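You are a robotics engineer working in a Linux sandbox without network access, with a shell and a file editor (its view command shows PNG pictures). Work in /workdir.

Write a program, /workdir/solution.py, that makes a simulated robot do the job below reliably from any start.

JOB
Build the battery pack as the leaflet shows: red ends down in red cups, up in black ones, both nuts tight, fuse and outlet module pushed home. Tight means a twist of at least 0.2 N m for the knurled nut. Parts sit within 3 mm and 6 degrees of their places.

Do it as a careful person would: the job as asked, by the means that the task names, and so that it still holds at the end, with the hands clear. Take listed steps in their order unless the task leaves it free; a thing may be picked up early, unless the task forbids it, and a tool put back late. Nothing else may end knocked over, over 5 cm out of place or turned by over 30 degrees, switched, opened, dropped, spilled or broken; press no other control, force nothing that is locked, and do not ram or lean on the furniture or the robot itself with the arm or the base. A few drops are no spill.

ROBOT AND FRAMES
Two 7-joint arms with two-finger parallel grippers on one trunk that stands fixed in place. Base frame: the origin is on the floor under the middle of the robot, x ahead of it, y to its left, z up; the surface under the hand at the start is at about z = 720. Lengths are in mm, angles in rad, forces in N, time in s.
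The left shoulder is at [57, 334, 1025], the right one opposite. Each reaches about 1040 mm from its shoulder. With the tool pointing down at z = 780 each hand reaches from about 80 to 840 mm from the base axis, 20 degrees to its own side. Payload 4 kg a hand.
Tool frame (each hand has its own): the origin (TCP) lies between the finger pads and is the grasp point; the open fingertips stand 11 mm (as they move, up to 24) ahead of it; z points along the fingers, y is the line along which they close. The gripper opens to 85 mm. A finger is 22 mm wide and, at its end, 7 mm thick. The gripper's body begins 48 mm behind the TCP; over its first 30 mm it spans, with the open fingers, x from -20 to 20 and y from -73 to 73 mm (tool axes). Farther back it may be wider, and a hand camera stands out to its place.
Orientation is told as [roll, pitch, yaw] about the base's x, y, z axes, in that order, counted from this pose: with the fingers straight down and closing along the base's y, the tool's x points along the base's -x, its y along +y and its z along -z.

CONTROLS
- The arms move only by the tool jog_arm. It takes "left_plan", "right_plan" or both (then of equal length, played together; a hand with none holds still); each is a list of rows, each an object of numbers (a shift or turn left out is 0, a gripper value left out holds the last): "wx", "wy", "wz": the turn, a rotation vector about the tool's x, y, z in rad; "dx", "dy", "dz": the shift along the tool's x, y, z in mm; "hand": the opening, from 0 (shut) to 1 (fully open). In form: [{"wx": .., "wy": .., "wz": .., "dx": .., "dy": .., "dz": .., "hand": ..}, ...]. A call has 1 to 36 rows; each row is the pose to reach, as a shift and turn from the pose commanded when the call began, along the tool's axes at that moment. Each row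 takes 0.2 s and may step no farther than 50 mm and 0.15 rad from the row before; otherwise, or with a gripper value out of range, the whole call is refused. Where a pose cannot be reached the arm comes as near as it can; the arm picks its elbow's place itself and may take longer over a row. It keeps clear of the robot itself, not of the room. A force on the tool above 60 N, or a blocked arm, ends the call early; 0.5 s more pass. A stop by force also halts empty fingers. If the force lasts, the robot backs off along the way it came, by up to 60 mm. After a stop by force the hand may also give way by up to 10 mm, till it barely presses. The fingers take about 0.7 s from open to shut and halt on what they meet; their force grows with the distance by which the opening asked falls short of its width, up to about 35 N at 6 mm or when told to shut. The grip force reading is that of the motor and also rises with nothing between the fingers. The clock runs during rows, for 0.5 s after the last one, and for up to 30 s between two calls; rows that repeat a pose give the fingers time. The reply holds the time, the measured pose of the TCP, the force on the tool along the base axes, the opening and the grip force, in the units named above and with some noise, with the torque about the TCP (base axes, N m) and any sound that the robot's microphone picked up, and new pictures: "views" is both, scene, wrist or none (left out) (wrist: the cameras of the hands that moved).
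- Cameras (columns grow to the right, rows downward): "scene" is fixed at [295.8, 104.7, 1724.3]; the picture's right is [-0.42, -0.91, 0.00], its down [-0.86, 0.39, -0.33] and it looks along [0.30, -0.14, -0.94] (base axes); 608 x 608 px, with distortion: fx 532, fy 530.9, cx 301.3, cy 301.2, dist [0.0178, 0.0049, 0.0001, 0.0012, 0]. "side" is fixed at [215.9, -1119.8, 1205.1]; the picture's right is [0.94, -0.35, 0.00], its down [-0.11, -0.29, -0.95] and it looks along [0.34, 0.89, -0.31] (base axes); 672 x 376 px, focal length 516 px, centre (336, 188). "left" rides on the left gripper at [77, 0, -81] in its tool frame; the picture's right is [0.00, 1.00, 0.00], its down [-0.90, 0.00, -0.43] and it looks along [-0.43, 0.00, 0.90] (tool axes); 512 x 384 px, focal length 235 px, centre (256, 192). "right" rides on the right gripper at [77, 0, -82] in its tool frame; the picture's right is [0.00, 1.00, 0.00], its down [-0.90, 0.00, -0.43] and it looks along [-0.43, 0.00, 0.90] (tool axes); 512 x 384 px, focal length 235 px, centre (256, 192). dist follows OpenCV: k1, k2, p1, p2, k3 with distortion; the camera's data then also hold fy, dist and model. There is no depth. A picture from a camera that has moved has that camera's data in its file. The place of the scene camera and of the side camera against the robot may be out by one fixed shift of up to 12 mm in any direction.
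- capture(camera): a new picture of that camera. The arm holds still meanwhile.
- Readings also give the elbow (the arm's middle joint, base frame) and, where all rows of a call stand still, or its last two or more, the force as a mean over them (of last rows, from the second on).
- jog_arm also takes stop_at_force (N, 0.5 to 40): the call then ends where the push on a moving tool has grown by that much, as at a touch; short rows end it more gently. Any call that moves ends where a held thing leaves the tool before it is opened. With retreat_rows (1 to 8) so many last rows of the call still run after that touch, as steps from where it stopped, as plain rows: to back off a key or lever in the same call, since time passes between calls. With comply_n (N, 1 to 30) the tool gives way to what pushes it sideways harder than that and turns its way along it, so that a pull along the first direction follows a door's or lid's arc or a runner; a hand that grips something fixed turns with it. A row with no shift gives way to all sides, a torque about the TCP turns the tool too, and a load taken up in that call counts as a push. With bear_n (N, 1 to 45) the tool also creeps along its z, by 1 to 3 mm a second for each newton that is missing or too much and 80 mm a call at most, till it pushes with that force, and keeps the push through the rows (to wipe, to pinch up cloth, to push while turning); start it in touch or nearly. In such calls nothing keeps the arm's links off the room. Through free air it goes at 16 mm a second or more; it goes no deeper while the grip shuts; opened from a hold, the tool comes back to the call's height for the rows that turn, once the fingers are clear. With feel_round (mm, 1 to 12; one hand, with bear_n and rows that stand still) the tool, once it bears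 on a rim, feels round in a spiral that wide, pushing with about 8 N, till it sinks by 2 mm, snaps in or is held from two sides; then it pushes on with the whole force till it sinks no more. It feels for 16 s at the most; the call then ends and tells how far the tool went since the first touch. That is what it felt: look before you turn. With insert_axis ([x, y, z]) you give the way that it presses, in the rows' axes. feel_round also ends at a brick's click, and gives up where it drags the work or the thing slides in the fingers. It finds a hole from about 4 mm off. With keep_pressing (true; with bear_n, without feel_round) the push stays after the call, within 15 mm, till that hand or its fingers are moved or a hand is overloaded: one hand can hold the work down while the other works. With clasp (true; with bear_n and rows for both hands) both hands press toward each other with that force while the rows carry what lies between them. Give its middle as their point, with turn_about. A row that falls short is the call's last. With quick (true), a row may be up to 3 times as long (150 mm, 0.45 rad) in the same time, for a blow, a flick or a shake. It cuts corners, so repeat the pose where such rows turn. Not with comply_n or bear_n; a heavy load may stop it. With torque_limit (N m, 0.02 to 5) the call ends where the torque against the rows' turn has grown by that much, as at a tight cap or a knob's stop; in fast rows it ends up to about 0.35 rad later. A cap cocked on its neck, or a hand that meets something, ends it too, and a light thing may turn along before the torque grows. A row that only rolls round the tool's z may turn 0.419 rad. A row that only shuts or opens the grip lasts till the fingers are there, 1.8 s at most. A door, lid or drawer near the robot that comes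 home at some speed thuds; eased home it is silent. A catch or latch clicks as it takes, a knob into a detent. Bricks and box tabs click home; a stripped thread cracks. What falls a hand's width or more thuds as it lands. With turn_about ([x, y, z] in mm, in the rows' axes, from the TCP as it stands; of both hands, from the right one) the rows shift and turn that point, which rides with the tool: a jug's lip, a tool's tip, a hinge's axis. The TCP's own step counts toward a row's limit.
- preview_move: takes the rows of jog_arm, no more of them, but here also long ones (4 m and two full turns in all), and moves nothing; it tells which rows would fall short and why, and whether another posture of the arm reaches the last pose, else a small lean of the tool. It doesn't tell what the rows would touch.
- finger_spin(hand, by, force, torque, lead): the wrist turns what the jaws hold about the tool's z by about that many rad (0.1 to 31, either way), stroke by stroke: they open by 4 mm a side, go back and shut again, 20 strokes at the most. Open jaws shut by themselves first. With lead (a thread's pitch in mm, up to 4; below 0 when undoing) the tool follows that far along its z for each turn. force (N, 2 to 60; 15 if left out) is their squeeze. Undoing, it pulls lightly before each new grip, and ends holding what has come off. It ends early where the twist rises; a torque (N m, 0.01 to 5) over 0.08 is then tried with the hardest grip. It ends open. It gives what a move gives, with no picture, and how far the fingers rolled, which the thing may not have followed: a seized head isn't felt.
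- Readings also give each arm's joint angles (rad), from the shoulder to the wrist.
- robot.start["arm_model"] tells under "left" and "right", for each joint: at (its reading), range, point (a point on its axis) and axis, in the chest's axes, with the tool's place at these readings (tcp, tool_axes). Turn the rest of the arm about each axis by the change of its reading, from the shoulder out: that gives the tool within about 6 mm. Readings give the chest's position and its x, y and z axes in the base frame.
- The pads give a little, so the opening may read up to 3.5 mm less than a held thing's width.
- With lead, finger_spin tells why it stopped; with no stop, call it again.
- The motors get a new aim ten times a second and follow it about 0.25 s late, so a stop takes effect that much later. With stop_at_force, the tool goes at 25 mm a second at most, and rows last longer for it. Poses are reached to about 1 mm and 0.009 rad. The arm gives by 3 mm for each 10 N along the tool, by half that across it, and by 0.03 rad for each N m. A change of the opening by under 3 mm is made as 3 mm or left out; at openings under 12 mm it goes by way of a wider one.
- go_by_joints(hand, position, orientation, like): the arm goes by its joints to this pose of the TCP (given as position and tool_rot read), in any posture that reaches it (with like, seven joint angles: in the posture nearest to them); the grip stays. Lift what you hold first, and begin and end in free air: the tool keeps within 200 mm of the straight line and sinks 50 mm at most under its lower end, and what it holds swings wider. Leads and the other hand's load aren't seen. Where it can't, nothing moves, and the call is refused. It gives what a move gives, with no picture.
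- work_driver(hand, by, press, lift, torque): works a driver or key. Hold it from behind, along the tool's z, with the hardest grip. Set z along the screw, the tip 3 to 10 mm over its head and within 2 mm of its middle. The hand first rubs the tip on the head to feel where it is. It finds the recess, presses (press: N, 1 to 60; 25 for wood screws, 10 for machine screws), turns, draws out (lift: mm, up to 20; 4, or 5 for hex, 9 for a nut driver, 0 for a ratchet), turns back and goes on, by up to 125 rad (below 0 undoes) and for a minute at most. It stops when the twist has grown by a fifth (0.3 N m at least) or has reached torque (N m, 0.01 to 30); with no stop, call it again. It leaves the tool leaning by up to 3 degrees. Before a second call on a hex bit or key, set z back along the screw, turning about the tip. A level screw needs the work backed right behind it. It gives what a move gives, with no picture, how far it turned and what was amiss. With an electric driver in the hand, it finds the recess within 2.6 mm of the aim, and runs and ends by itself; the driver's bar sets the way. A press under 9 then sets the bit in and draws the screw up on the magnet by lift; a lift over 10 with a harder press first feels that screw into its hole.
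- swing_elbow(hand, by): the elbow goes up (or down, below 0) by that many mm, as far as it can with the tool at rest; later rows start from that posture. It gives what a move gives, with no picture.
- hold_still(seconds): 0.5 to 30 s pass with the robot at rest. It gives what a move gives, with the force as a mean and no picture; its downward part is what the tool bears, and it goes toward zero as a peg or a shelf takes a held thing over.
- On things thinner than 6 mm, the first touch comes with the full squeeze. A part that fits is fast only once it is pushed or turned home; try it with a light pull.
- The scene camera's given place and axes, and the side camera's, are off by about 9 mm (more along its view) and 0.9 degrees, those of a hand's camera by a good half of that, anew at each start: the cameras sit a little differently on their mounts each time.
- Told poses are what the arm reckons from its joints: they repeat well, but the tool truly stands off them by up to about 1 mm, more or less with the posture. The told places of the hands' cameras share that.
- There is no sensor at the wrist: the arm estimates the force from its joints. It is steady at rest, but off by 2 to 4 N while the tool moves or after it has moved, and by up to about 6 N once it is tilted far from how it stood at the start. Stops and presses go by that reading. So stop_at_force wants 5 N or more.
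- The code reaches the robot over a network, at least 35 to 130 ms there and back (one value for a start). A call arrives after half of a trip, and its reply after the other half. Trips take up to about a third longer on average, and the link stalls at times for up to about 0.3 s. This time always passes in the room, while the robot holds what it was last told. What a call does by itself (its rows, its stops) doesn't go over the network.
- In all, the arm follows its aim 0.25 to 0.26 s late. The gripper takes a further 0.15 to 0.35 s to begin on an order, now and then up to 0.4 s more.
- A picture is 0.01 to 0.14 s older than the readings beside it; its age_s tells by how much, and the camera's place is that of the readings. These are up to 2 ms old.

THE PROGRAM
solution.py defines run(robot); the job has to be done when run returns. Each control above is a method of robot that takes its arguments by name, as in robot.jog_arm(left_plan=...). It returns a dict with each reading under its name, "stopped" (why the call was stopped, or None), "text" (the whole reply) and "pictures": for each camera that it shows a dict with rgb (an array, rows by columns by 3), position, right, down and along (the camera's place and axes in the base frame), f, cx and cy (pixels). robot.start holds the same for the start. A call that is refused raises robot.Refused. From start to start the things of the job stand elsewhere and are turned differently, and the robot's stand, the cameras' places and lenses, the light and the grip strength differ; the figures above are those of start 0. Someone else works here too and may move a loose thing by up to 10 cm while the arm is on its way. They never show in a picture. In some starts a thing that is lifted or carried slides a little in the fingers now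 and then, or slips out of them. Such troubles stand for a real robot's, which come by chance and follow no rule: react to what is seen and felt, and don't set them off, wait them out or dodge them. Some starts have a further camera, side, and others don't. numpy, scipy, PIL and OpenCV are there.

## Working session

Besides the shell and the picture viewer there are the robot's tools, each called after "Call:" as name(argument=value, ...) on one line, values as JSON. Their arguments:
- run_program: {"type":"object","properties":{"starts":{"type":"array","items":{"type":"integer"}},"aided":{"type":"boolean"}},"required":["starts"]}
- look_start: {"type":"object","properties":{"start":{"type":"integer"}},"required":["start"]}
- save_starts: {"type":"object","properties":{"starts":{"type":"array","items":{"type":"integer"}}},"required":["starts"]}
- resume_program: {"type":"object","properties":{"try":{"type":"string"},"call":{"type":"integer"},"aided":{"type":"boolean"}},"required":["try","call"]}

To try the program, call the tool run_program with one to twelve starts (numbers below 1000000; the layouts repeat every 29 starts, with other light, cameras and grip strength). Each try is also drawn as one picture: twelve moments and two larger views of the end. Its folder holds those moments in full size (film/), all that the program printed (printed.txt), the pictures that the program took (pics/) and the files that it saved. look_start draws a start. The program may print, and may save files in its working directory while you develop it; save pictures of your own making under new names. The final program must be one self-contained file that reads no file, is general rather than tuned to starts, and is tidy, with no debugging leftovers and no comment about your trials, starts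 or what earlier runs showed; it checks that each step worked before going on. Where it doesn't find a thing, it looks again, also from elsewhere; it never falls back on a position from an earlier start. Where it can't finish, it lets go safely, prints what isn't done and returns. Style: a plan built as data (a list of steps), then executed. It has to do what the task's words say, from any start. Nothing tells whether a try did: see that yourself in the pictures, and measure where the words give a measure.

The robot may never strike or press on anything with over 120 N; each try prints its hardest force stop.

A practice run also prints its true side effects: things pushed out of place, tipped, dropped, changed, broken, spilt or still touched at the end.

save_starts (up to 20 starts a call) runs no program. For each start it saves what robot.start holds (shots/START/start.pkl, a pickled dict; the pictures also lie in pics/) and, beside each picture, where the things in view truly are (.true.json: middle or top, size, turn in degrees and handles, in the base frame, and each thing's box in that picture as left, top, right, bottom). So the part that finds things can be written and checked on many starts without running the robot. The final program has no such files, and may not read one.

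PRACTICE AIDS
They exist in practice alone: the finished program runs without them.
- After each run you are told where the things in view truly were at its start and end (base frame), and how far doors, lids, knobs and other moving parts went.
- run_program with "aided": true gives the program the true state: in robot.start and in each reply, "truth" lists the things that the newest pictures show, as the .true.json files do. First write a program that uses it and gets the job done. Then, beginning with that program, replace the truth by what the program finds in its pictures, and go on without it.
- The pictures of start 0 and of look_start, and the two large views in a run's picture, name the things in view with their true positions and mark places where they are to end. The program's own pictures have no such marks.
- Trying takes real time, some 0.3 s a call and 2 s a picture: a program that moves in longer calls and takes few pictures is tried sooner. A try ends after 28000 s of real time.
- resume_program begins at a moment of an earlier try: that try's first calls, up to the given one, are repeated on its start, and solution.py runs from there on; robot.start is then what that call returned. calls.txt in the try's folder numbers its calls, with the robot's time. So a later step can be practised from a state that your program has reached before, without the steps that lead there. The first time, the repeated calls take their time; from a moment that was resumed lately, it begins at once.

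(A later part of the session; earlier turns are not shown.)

View /workdir/v/s.png

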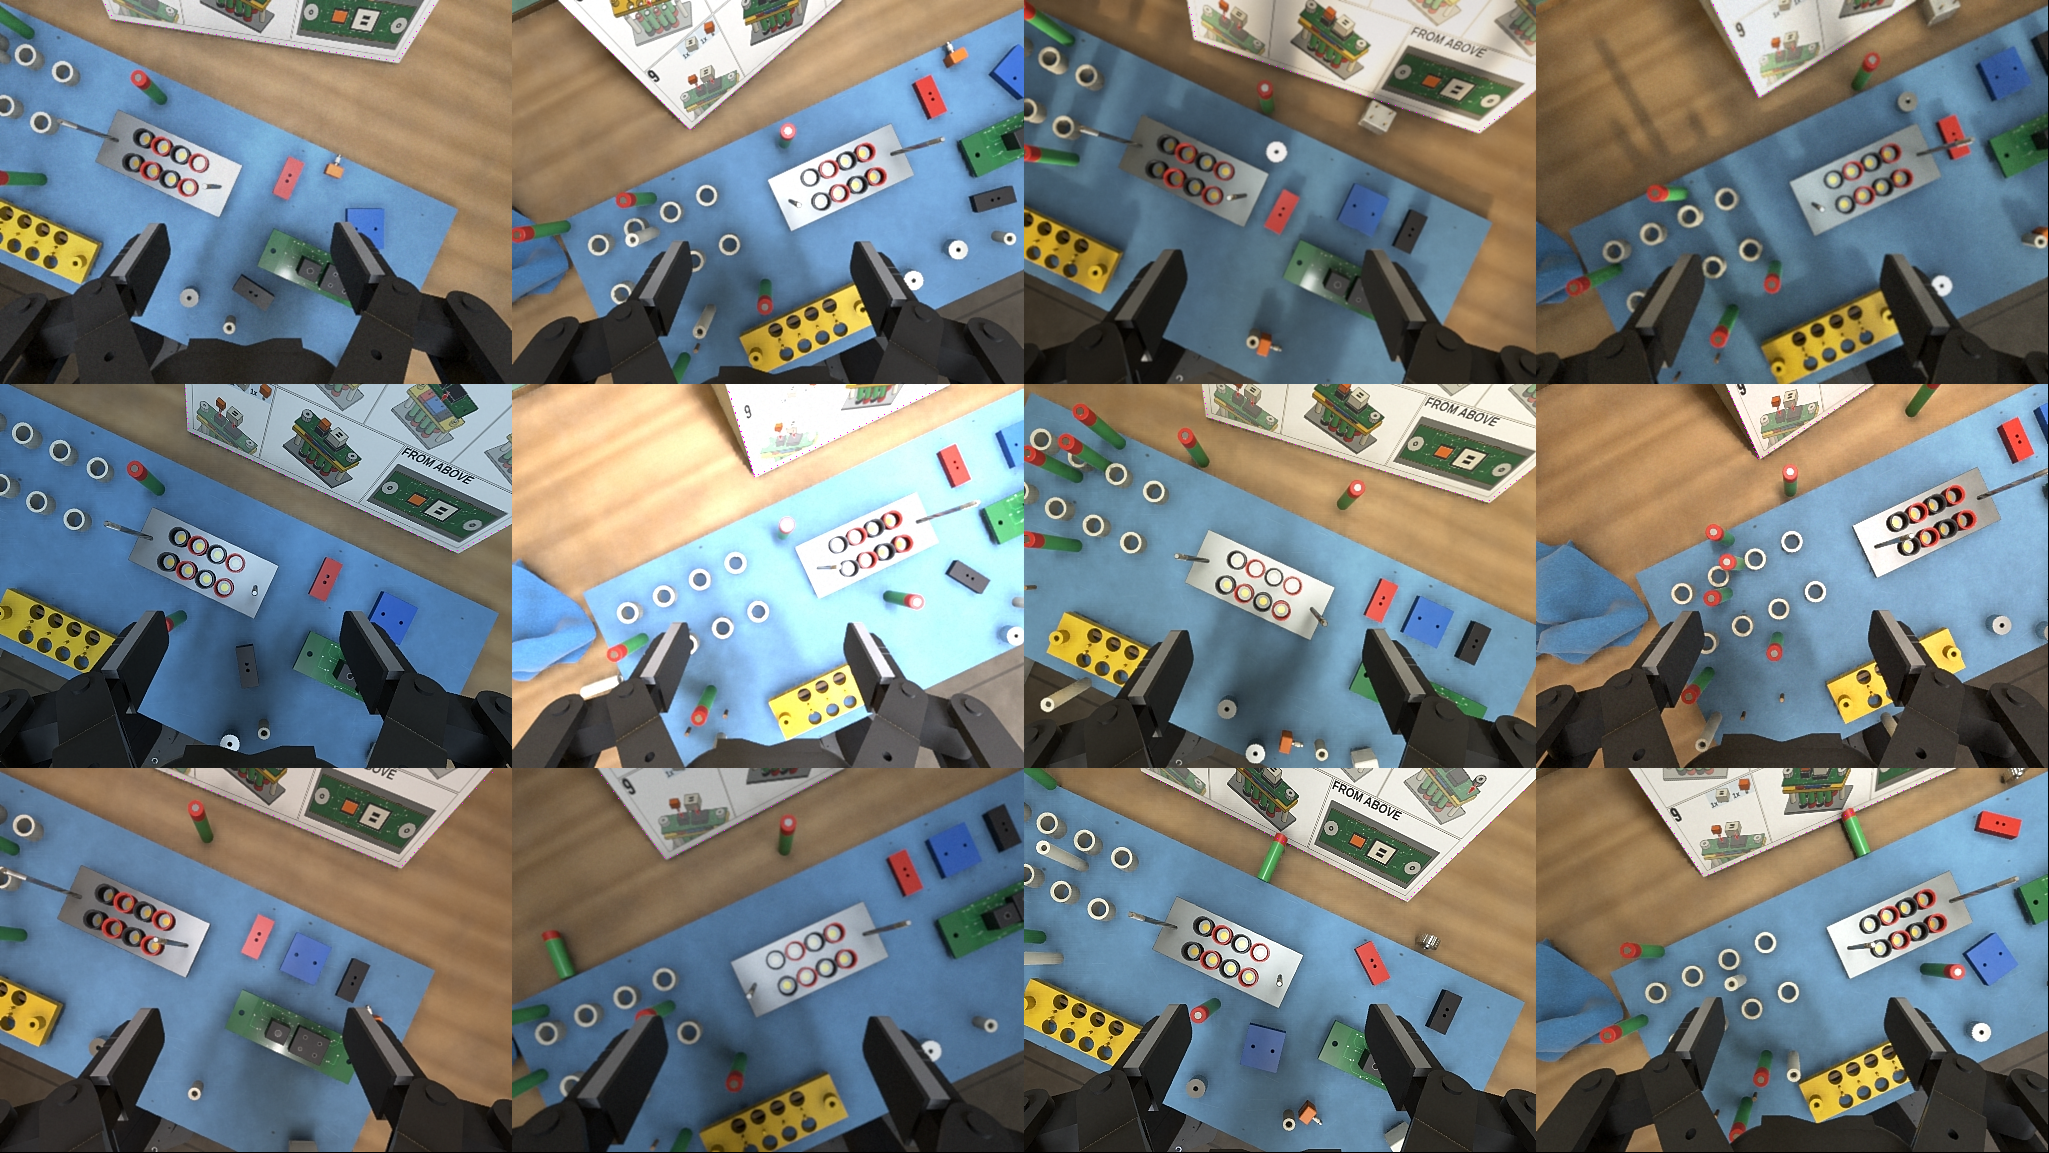

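```bash
cd /workdir; ls -la . src dev runs; cat src/10_geometry.py src/20_shapes.py
```

```text
.:
total 44
drwxr-xr-x  9 agent agent 4096 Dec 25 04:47 .
drwxr-xr-x 22 root  root  4096 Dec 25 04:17 ..
drwxr-xr-x  2 agent agent 4096 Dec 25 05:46 dev
drwxr-xr-x  2 agent agent 4096 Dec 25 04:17 pics
drwxr-xr-x 22 agent agent 4096 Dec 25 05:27 runs
drwxr-xr-x 42 agent agent 4096 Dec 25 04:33 shots
-rw-r--r--  1 agent agent 6611 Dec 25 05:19 solution.py
drwxr-xr-x  2 agent agent 4096 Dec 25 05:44 src
drwxr-xr-x  3 agent agent 4096 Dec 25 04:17 start0
drwxr-xr-x  2 agent agent 4096 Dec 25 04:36 v

dev:
total 164
drwxr-xr-x 2 agent agent  4096 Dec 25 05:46 .
drwxr-xr-x 9 agent agent  4096 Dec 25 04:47 ..
-rw-r--r-- 1 agent agent 37621 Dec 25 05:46 all.py
-rw-r--r-- 1 agent agent  2146 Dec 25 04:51 base.py
-rw-r--r-- 1 agent agent  3479 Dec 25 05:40 cal.py
-rw-r--r-- 1 agent agent  1540 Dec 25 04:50 cams4.pkl
-rw-r--r-- 1 agent agent  1163 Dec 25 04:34 e1.py
-rw-r--r-- 1 agent agent  1326 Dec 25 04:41 e2.py
-rw-r--r-- 1 agent agent  2411 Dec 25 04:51 e3.py
-rw-r--r-- 1 agent agent   979 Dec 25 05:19 e4.py
-rw-r--r-- 1 agent agent  1458 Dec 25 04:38 kin.py
-rw-r--r-- 1 agent agent  3486 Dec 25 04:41 kin2.py
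-rw-r--r-- 1 agent agent  2069 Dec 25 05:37 lib.py
-rw-r--r-- 1 agent agent  1168 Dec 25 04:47 m1.py
-rw-r--r-- 1 agent agent  3090 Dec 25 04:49 m2.py
-rw-r--r-- 1 agent agent  1179 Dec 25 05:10 m3.py
-rw-r--r-- 1 agent agent  1749 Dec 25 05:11 m4.py
-rw-r--r-- 1 agent agent  6141 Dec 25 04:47 meas.py
-rw-r--r-- 1 agent agent  5761 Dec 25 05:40 mounts.pkl
-rw-r--r-- 1 agent agent   991 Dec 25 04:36 sheet.py
-rw-r--r-- 1 agent agent  6278 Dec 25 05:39 sift.pkl
-rw-r--r-- 1 agent agent  1693 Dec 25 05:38 sift.py
-rw-r--r-- 1 agent agent  1151 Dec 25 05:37 t1.py
-rw-r--r-- 1 agent agent   858 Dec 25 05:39 t2.py
-rw-r--r-- 1 agent agent   958 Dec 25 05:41 t3.py
-rw-r--r-- 1 agent agent  1779 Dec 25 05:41 t4.py
-rw-r--r-- 1 agent agent  1304 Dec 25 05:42 t5.py
-rw-r--r-- 1 agent agent  3725 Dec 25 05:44 t6.py
-rw-r--r-- 1 agent agent   899 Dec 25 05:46 t7.py

runs:
total 88
drwxr-xr-x 22 agent agent 4096 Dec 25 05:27 .
drwxr-xr-x  9 agent agent 4096 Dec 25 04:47 ..
drwxr-xr-x  4 agent agent 4096 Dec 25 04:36 003_start0
drwxr-xr-x  4 agent agent 4096 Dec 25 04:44 004_start1
drwxr-xr-x  4 agent agent 4096 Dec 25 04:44 004_start10
drwxr-xr-x  4 agent agent 4096 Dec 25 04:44 004_start21
drwxr-xr-x  4 agent agent 4096 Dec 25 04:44 004_start6
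drwxr-xr-x  4 agent agent 4096 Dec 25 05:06 005_start1
drwxr-xr-x  4 agent agent 4096 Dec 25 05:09 005_start2
drwxr-xr-x  4 agent agent 4096 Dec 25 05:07 005_start21
drwxr-xr-x  4 agent agent 4096 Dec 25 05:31 006_start0
drwxr-xr-x  4 agent agent 4096 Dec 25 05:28 006_start1
drwxr-xr-x  4 agent agent 4096 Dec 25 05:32 006_start13
drwxr-xr-x  4 agent agent 4096 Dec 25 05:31 006_start14
drwxr-xr-x  4 agent agent 4096 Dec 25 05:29 006_start16
drwxr-xr-x  4 agent agent 4096 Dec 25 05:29 006_start17
drwxr-xr-x  4 agent agent 4096 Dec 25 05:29 006_start2
drwxr-xr-x  4 agent agent 4096 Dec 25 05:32 006_start21
drwxr-xr-x  4 agent agent 4096 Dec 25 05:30 006_start3
drwxr-xr-x  4 agent agent 4096 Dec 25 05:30 006_start4
drwxr-xr-x  4 agent agent 4096 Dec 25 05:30 006_start8
drwxr-xr-x  4 agent agent 4096 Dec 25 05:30 006_start9

src:
total 52
drwxr-xr-x 2 agent agent  4096 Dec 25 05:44 .
drwxr-xr-x 9 agent agent  4096 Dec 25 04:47 ..
-rw-r--r-- 1 agent agent  8422 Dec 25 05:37 10_geometry.py
-rw-r--r-- 1 agent agent  7882 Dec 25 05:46 20_shapes.py
-rw-r--r-- 1 agent agent 14378 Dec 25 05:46 30_vision.py
-rw-r--r-- 1 agent agent  6939 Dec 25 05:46 35_search.py
import itertools
from collections import namedtuple

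import cv2
import numpy as np
from scipy import ndimage
from scipy.spatial.transform import Rotation

# ---------------------------------------------------------------------------
# Geometry. Poses are 4 x 4 matrices; lengths are in mm.
# ---------------------------------------------------------------------------

X, Y, Z = np.eye(3)
norm = np.linalg.norm
inv = np.linalg.inv


def unit(v):
    return np.asarray(v, float) / (norm(v, axis=-1, keepdims=True) + 1e-12)


def pose(position=(0, 0, 0), axes=None):
    T = np.eye(4)
    T[:3, 3] = position
    if axes is not None:
        T[:3, :3] = axes
    return T


def shift(x=0.0, y=0.0, z=0.0):
    return pose((x, y, z))


def twist(v):
    """The pose with shift v[:3] and rotation vector v[3:]."""
    return pose(v[:3], cv2.Rodrigues(np.array(v[3:], float))[0])


def untwist(T):
    return np.r_[T[:3, 3], Rotation.from_matrix(T[:3, :3]).as_rotvec()]


def turn(axis, degrees):
    return twist(np.r_[0, 0, 0, unit(axis) * np.radians(degrees)])


def about(point, T):
    """The motion T, taken about a point instead of the origin."""
    return pose(point) @ T @ pose(-np.asarray(point, float))


def apply(T, points):
    return np.asarray(points, float) @ T[:3, :3].T + T[:3, 3]


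def angle(a, b):
    return float(np.degrees(np.arccos(np.clip(unit(a) @ unit(b), -1, 1))))


def gap(A, B):
    """Distance (mm) and angle (degrees) between two poses."""
    v = untwist(inv(A) @ B)
    return norm(v[:3]), np.degrees(norm(v[3:]))


def spaced(low, high, step):
    """Middles of equal pieces, about `step` long, of a span."""
    n = max(1, int(round((high - low) / step)))
    return low + (np.arange(n) + 0.5) * (high - low) / n


def grid(*spans):
    """Every combination of one value from each span, as rows."""
    return np.stack(np.meshgrid(*spans, indexing="ij"), -1).reshape(-1, len(spans)).astype(float)


def ramp(value, low, high):
    """0 at `low`, 1 at `high`, and level beyond them."""
    return np.clip((value - low) / (high - low), 0, 1)


Solid = namedtuple("Solid", "round frame half colour")


def box(x, y, length, width, low, high, colour=None):
    return Solid(False, shift(x, y, (low + high) / 2), np.array([length, width, high - low]) / 2, colour)


def cylinder(x, y, radius, low, high, colour=None):
    return Solid(True, shift(x, y, (low + high) / 2), np.array([radius, radius, (high - low) / 2]), colour)


def moved(T, solids):
    return [s._replace(frame=T @ s.frame) for s in solids]


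class Solids:
    """A set of boxes and cylinders that answers distance and line-of-sight questions."""

    def __init__(self, solids):
        self.items = list(solids)
        frames = np.array([s.frame for s in self.items]).reshape(-1, 4, 4)
        self.axes, self.centres = frames[:, :3, :3], frames[:, :3, 3]
        self.half = np.array([s.half for s in self.items]).reshape(-1, 3)
        self.round = np.array([s.round for s in self.items], bool)
        self.extent = np.einsum("mij,mj->mi", np.abs(self.axes), self.half)

    def near(self, low, high):
        return np.flatnonzero(((self.centres + self.extent > low) & (self.centres - self.extent < high)).all(1))

    def local(self, points, which):
        return (points[None] - self.centres[which, None]) @ self.axes[which]

    def distance(self, points, cap=15.0):
        """Signed distance from each point to the nearest solid, `cap` at most."""
        least = np.full(len(points), float(cap))
        if not len(points):
            return least
        for i in self.near(points.min(0) - cap, points.max(0) + cap):
            close = np.flatnonzero((np.abs(points - self.centres[i]) < self.extent[i] + cap).all(1))
            q = np.abs((points[close] - self.centres[i]) @ self.axes[i])
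            if self.round[i]:
                q = np.c_[np.hypot(q[:, 0], q[:, 1]) - self.half[i, 0], q[:, 2] - self.half[i, 2]]
            else:
                q = q - self.half[i]
            least[close] = np.minimum(least[close], norm(np.maximum(q, 0), axis=1) + np.minimum(q.max(1), 0))
        return least

    def hides(self, points, eye, grow=0.0):
        """Which points have a solid (grown by `grow`) between themselves and the eye."""
        if not len(points):
            return np.zeros(0, bool)
        which = self.near(np.minimum(points.min(0), eye) - 5, np.maximum(points.max(0), eye) + 5)
        start = self.local(points, which)
        ray = self.local(eye[None], which) - start
        ray[np.abs(ray) < 1e-9] = 1e-9
        half = np.maximum(self.half[which, None] + grow, 1e-3)
        a, b = (-half - start) / ray, (half - start) / ray
        enter, leave = np.minimum(a, b).max(2), np.maximum(a, b).min(2)
        square = (ray[..., :2] ** 2).sum(2)
        middle = -(ray[..., :2] * start[..., :2]).sum(2) / square
        spread = middle ** 2 - ((start[..., :2] ** 2).sum(2) - half[..., 0] ** 2) / square
        spread = np.sign(spread) * np.sqrt(np.abs(spread))
        is_round = self.round[which, None]
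        enter = np.where(is_round, np.maximum(enter, middle - spread), enter)
        leave = np.where(is_round, np.minimum(leave, middle + spread), leave)
        return (np.maximum(enter, 0) < np.minimum(leave, 1)).any(0)


def circle(radius, z=0.0, step=2.0):
    """Rows of point, tangent and inward direction round a level circle."""
    a = spaced(0, 2 * np.pi, min(step / radius, 0.6))
    c, s, o = np.cos(a), np.sin(a), np.zeros_like(a)
    return np.c_[radius * c, radius * s, z + o, -s, c, o, -c, -s, o]


def line(a, b, inward, step=2.0):
    """Rows of point, tangent and inward direction along a line."""
    a, b = np.array(a, float), np.array(b, float)
    length = norm(b - a)
    trim = min(1.0, length / 4)
    t = spaced(trim, length - trim, max(step, length / 40))[:, None]
    return np.c_[a + t * unit(b - a), 0 * t + unit(b - a), 0 * t + unit(inward)]


def carried(T, rows):
    """Rows of a point and some directions, moved by T."""
    out = (rows.reshape(-1, 3) @ T[:3, :3].T).reshape(rows.shape)
    out[:, :3] += T[:3, 3]
    return out


def solid_edges(solid):
    """The edges of a solid, one array of rows for each."""
    h = solid.half
    if solid.round:
        edges = [circle(h[0], z) for z in (-h[2], h[2])]
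        for rows in edges:
            rows[:, 6:] = unit(-rows[:, :3] / h ** 2)
    else:
        corners = [np.array(c) for c in itertools.product((-1, 1), repeat=3)]
        edges = [line(a * h, b * h, -a - b) for a, b in itertools.combinations(corners, 2) if (a != b).sum() == 1]
    return [carried(solid.frame, rows) for rows in edges]


def solid_flanks(solid, eye):
    """The two straight outlines that a cylinder shows to an eye."""
    x, y, _ = (eye - solid.frame[:3, 3]) @ solid.frame[:3, :3]
    radius, _, half = solid.half
    if np.hypot(x, y) < 1.05 * radius:
        return []
    turns = np.arctan2(y, x) + np.array([-1, 1]) * np.arccos(radius / np.hypot(x, y))
    feet = radius * np.c_[np.cos(turns), np.sin(turns), [0, 0]]
    return [carried(solid.frame, line(foot - half * Z, foot + half * Z, -foot)) for foot in feet]


def solid_skin(solid, step):
    """Rows of point and outward normal, spread over the surface of a solid."""
    h, rows = solid.half, []
    if solid.round:
        ring = circle(h[0], 0, step)[:, :3]
        rows += [np.c_[ring + z * Z, ring / h[0]] for z in spaced(-h[2], h[2], step)]
        disc = np.vstack([circle(r, 0, step)[:, :3] for r in spaced(0, h[0], step)])
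        rows += [np.c_[disc + side * h[2] * Z, 0 * disc + side * Z] for side in (-1, 1)]
    else:
        for k, side in itertools.product(range(3), (-1, 1)):
            points = grid(*([side * h[k]] if i == k else spaced(-h[i], h[i], step) for i in range(3)))
            rows.append(np.c_[points, 0 * points + side * np.eye(3)[k]])
    return carried(solid.frame, np.vstack(rows))


def solid_hull(solid, step):
    """Points on the surface of a solid, its edges and corners among them."""
    spans = [np.linspace(-h, h, int(np.ceil(2 * h / step)) + 1) for h in solid.half]
    if solid.round:
        ring = circle(solid.half[0], 0, step)[:, :3]
        points = np.vstack([ring + z * Z for z in spans[2]] + [ring / 2 + z * Z for z in spans[2][[0, -1]]])
    else:
        points = grid(*spans)
        points = points[(np.abs(points) > solid.half - 1e-6).any(1)]
    return apply(solid.frame, points)


# ---------------------------------------------------------------------------
# Shapes. Each has its origin under its middle, and lies as it does in the
# finished pack, whose long axis is y.
# ---------------------------------------------------------------------------

COLOURS = (None, "mat", "wood", "blue", "red", "green", "yellow", "orange", "white", "grey", "knurl", "black")
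TABLE_HEIGHT = 720.0
MAT_THICKNESS = 12.0


def bore(x, y, z, radius, colour):
    """The rim of a round hole, or of a spot, in a level face of the given colour."""
    return carried(shift(x, y), circle(radius, z) * np.repeat([1, 1, -1], 3)), colour


def slot(x, y, z, length, width, colour):
    """The rim of an oblong hole in a level face of the given colour."""
    corners = [np.array([i * length / 2, j * width / 2, 0]) for i, j in ((1, 1), (-1, 1), (-1, -1), (1, -1))]
    rows = [line(corners[i - 1], corners[i], corners[i - 1] + corners[i]) for i in range(4)]
    return carried(shift(x, y, z), np.vstack(rows)), colour


UPRIGHT, UPSIDE_DOWN, ON_SIDE, ON_END = np.eye(4), turn(Y, 180), turn(Y, 90), turn(X, 90)
ROUND = 0


class Shape:
    """Solids and face marks, with the samples by which the cameras know them.

    `rests` are the ways it can lie; `fold` is how often it repeats in a turn about its z (ROUND: always).
    """

    def __init__(self, name, solids, marks=(), rests=(UPRIGHT,), fold=2, step=3.0):
        self.name, self.solids, self.rests, self.fold = name, solids, rests, fold
        self.body = Solids(solids)
        self.low, self.high = (self.body.centres - self.body.extent).min(0), (self.body.centres + self.body.extent).max(0)
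        self.middle, self.radius = (self.low + self.high) / 2, norm(self.high - self.low) / 2
        self.edges = [(rows, s.colour) for s in solids for rows in solid_edges(s)] + list(marks)
        skins = [solid_skin(s, step) for s in solids]
        skin = np.vstack(skins)
        colour = np.concatenate([np.full(len(rows), COLOURS.index(s.colour)) for rows, s in zip(skins, solids)])
        bare = self.body.distance(skin[:, :3] + 0.3 * skin[:, 3:]) > 0.1
        self.skin, self.skin_colour = skin[bare & (colour > 0)], colour[bare & (colour > 0)]
        self.hull = np.vstack([solid_hull(s, step) for s in solids])

    def outline(self, eye):
        """Edge samples as seen from an eye: their rows, their colours and the edge that each lies on."""
        edges = self.edges + [(rows, s.colour) for s in self.solids if s.round for rows in solid_flanks(s, eye)]
        counts = [len(rows) for rows, _ in edges]
        colours = np.repeat([COLOURS.index(colour) for _, colour in edges], counts)
        return np.vstack([rows for rows, _ in edges]), colours, np.repeat(np.arange(len(edges)), counts)

    def resting(self, rest, x, y, yaw, floor):
        """Its pose when it lies in that way on a level floor, with its middle over x, y."""
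        turned = turn(Z, yaw) @ rest @ pose(-self.middle)
        return shift(x, y, floor - apply(turned, self.hull)[:, 2].min()) @ turned

    def yaws(self, rest, step):
        """The turns about the vertical that differ when it lies in that way."""
        if abs(rest[2, 2]) < 0.5:
            return spaced(0, 360, step)
        return np.zeros(1) if self.fold == ROUND else spaced(0, 360 / self.fold, step)


RINGS = [(x, y) for x in (40, 115) for y in (180, 235, 290, 345)]
MAT = Shape(
    "mat",
    [box(0, 0, 340, 800, 0, 12, "mat"), cylinder(-110, -170, 8, 12, 31, "white")]
    + [cylinder(x, y, 14.4, 12, 24.5, "white") for x, y in RINGS]
    + [cylinder(-75, y, 2.8, 12, 26) for y in (285, 345)],
    [bore(x, y, 24.5, 9.8, "white") for x, y in RINGS],
    fold=1, step=8,
)
LEAFLET_FOOT = Shape("leaflet", [box(0, 0, 8, 420, 0, 1, "white")], step=6)
CUPS = [(x, y, colour) for y, colour in ((40.5, "black"), (13.5, "red"), (-13.5, "black"), (-40.5, "red"))
        for x in (18, -18)]
RODS = (78, -78)
ROD_TOP = 114.0
BASE = Shape(
    "base",
    [box(0, 0, 80, 190, 0, 9.7, "grey")]
    + [cylinder(x, y, 12.5, 9.7, 22.5, colour) for x, y, colour in CUPS]
    + [cylinder(0, y, 3, 9.7, ROD_TOP) for y in RODS],
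    [bore(x, y, 22.2, 9.5, colour) for x, y, colour in CUPS],
    fold=1, step=5,
)
CELL = Shape(
    "cell",
    [cylinder(0, 0, 8.9, 0, 52.4, "green"), cylinder(0, 0, 9, 52.4, 64.2, "red"), cylinder(0, 0, 4, 64.2, 65)],
    rests=(UPRIGHT, UPSIDE_DOWN, ON_SIDE), fold=ROUND,
)
SLEEVE = Shape(
    "sleeve", [cylinder(0, 0, 8, 0, 55, "white")], [bore(0, 0, z, 3.4, "white") for z in (0, 55)],
    rests=(UPRIGHT, ON_SIDE), fold=ROUND,
)
HOLDER = Shape(
    "holder",
    [box(0, 0, 59, 180, 0, 10, "yellow")] + [cylinder(0, y, 9, 10, 20, "yellow") for y in RODS],
    [bore(x, y, 10, 9.8, "yellow") for x, y, _ in CUPS] + [bore(0, y, 20, 3.4, "yellow") for y in RODS],
    step=5,
)
RED_LINK, BLACK_LINK = (
    Shape(colour + " link", [box(0, 0, 56, 24, 0, 10, colour)], [bore(x, 0, 10, 2.2, colour) for x in (-4.5, 4.5)])
    for colour in ("red", "black")
)
BLUE_LINK = Shape(
    "blue link", [box(0, 0, 56, 51, 0, 10, "blue")], [bore(0, y, 10, 2.2, "blue") for y in (-13.5, 13.5)], step=4
)
FUSE_SOCKET, OUTLET_SOCKET = (0, 27, 24), (0, -18, 17.5)
BOARD = Shape(
    "board",
    [box(0, 0, 57, 180, 0, 5.3, "green"), box(0, 27, 24, 26, 5.3, 24, "black"), box(0, -18, 36, 44, 5.3, 17.5, "black")],
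    [bore(0, y, 5.3, 3.4, "green") for y in RODS],
    fold=1, step=5,
)
NUT = Shape(
    "nut", [cylinder(0, 0, 7, 0, 3), cylinder(0, 0, 13, 3, 15, "knurl")],
    [bore(0, 0, z, 3, "grey") for z in (0, 15)],
    rests=(UPRIGHT, UPSIDE_DOWN, ON_SIDE), fold=ROUND, step=2,
)
FUSE = Shape(
    "fuse", [box(0, 0, 20, 22, 0, 14, "orange"), cylinder(0, 0, 2.7, -16, 0, "grey")],
    rests=(ON_SIDE, ON_END, UPSIDE_DOWN), step=2,
)
OUTLET = Shape(
    "outlet",
    [box(0, 0, 32, 40, 0, 20, "white")] + [cylinder(x, y, 1.4, -7, 0) for x in (-8, 8) for y in (-10, 10)],
    [slot(x, 0, 20, 6, 13, "white") for x in (-5, 5)],
    rests=(UPRIGHT, UPSIDE_DOWN, ON_SIDE, ON_END),
)


def fingertip(opening):
    """How far the fingertips stand ahead of the TCP."""
    return np.sqrt(57.5 ** 2 - (opening / 2 - 5.7) ** 2) - 33.1


def pads(opening):
    tip = fingertip(opening)
    return [box(0, side * (opening / 2 + 3.75), 22, 7.5, tip - 37.5, tip, "black") for side in (-1, 1)]


def pad_outlines(opening):
    """The pads as the hand's own camera sees them: their bevels leave only these edges sharp."""
    shape, tip = Shape("pads", pads(opening), step=10), fingertip(opening)
    shape.body, shape.edges = Solids([]), []
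    for side in (-1, 1):
        for a, b, inward, step, colour in (
            ((-10.25, 0, -32), (-10.25, 0, -3), (1, 1, 0), 1, "black"),
            ((-8, 0, -0.25), (7, 0, -0.25), (0, 1, -1), 1, "black"),
            ((11, 0.5, -2.8), (11, 6.5, -2.8), (-1, 0, -1), 0.4, "black"),
            ((11, 1.8, -34), (11, 1.8, -5), -Y, 2, None),
            ((11, 7, -34), (11, 7, -4), -Y, 2, None),
        ):
            rows = carried(shift(0, opening / 2, tip), line(a, b, inward, step))
            shape.edges.append((rows * np.tile([1, side, 1], 3), colour))
    return shape


def gripper(opening):
    """The solids of a hand, in its tool frame."""
    tip, half = fingertip(opening), opening / 2
    backs = [(18, 5, 13, 5, 22), (20, 5, 19, 22, 36), (28, 1, 32, 36, 58)]
    fingers = [box(0, side * (half + (inner + outer) / 2), wide, outer - inner, tip - last, tip - first)
               for wide, inner, outer, first, last in backs for side in (-1, 1)]
    return pads(opening) + fingers + [
        *(box(0, side * (half + 12), 40, 36, tip - 70, tip - 46) for side in (-1, 1)),
        box(0, 0, 40, 124 + opening / 4, -95, min(tip - 58, -55)),
        cylinder(0, 0, 40, -200, -72),
        box(-42, 0, 26, 42, -132, -82),
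        box(83, 0, 40, 34, -118, -80),
        box(62, 0, 50, 90, -178, -112),
    ]
```

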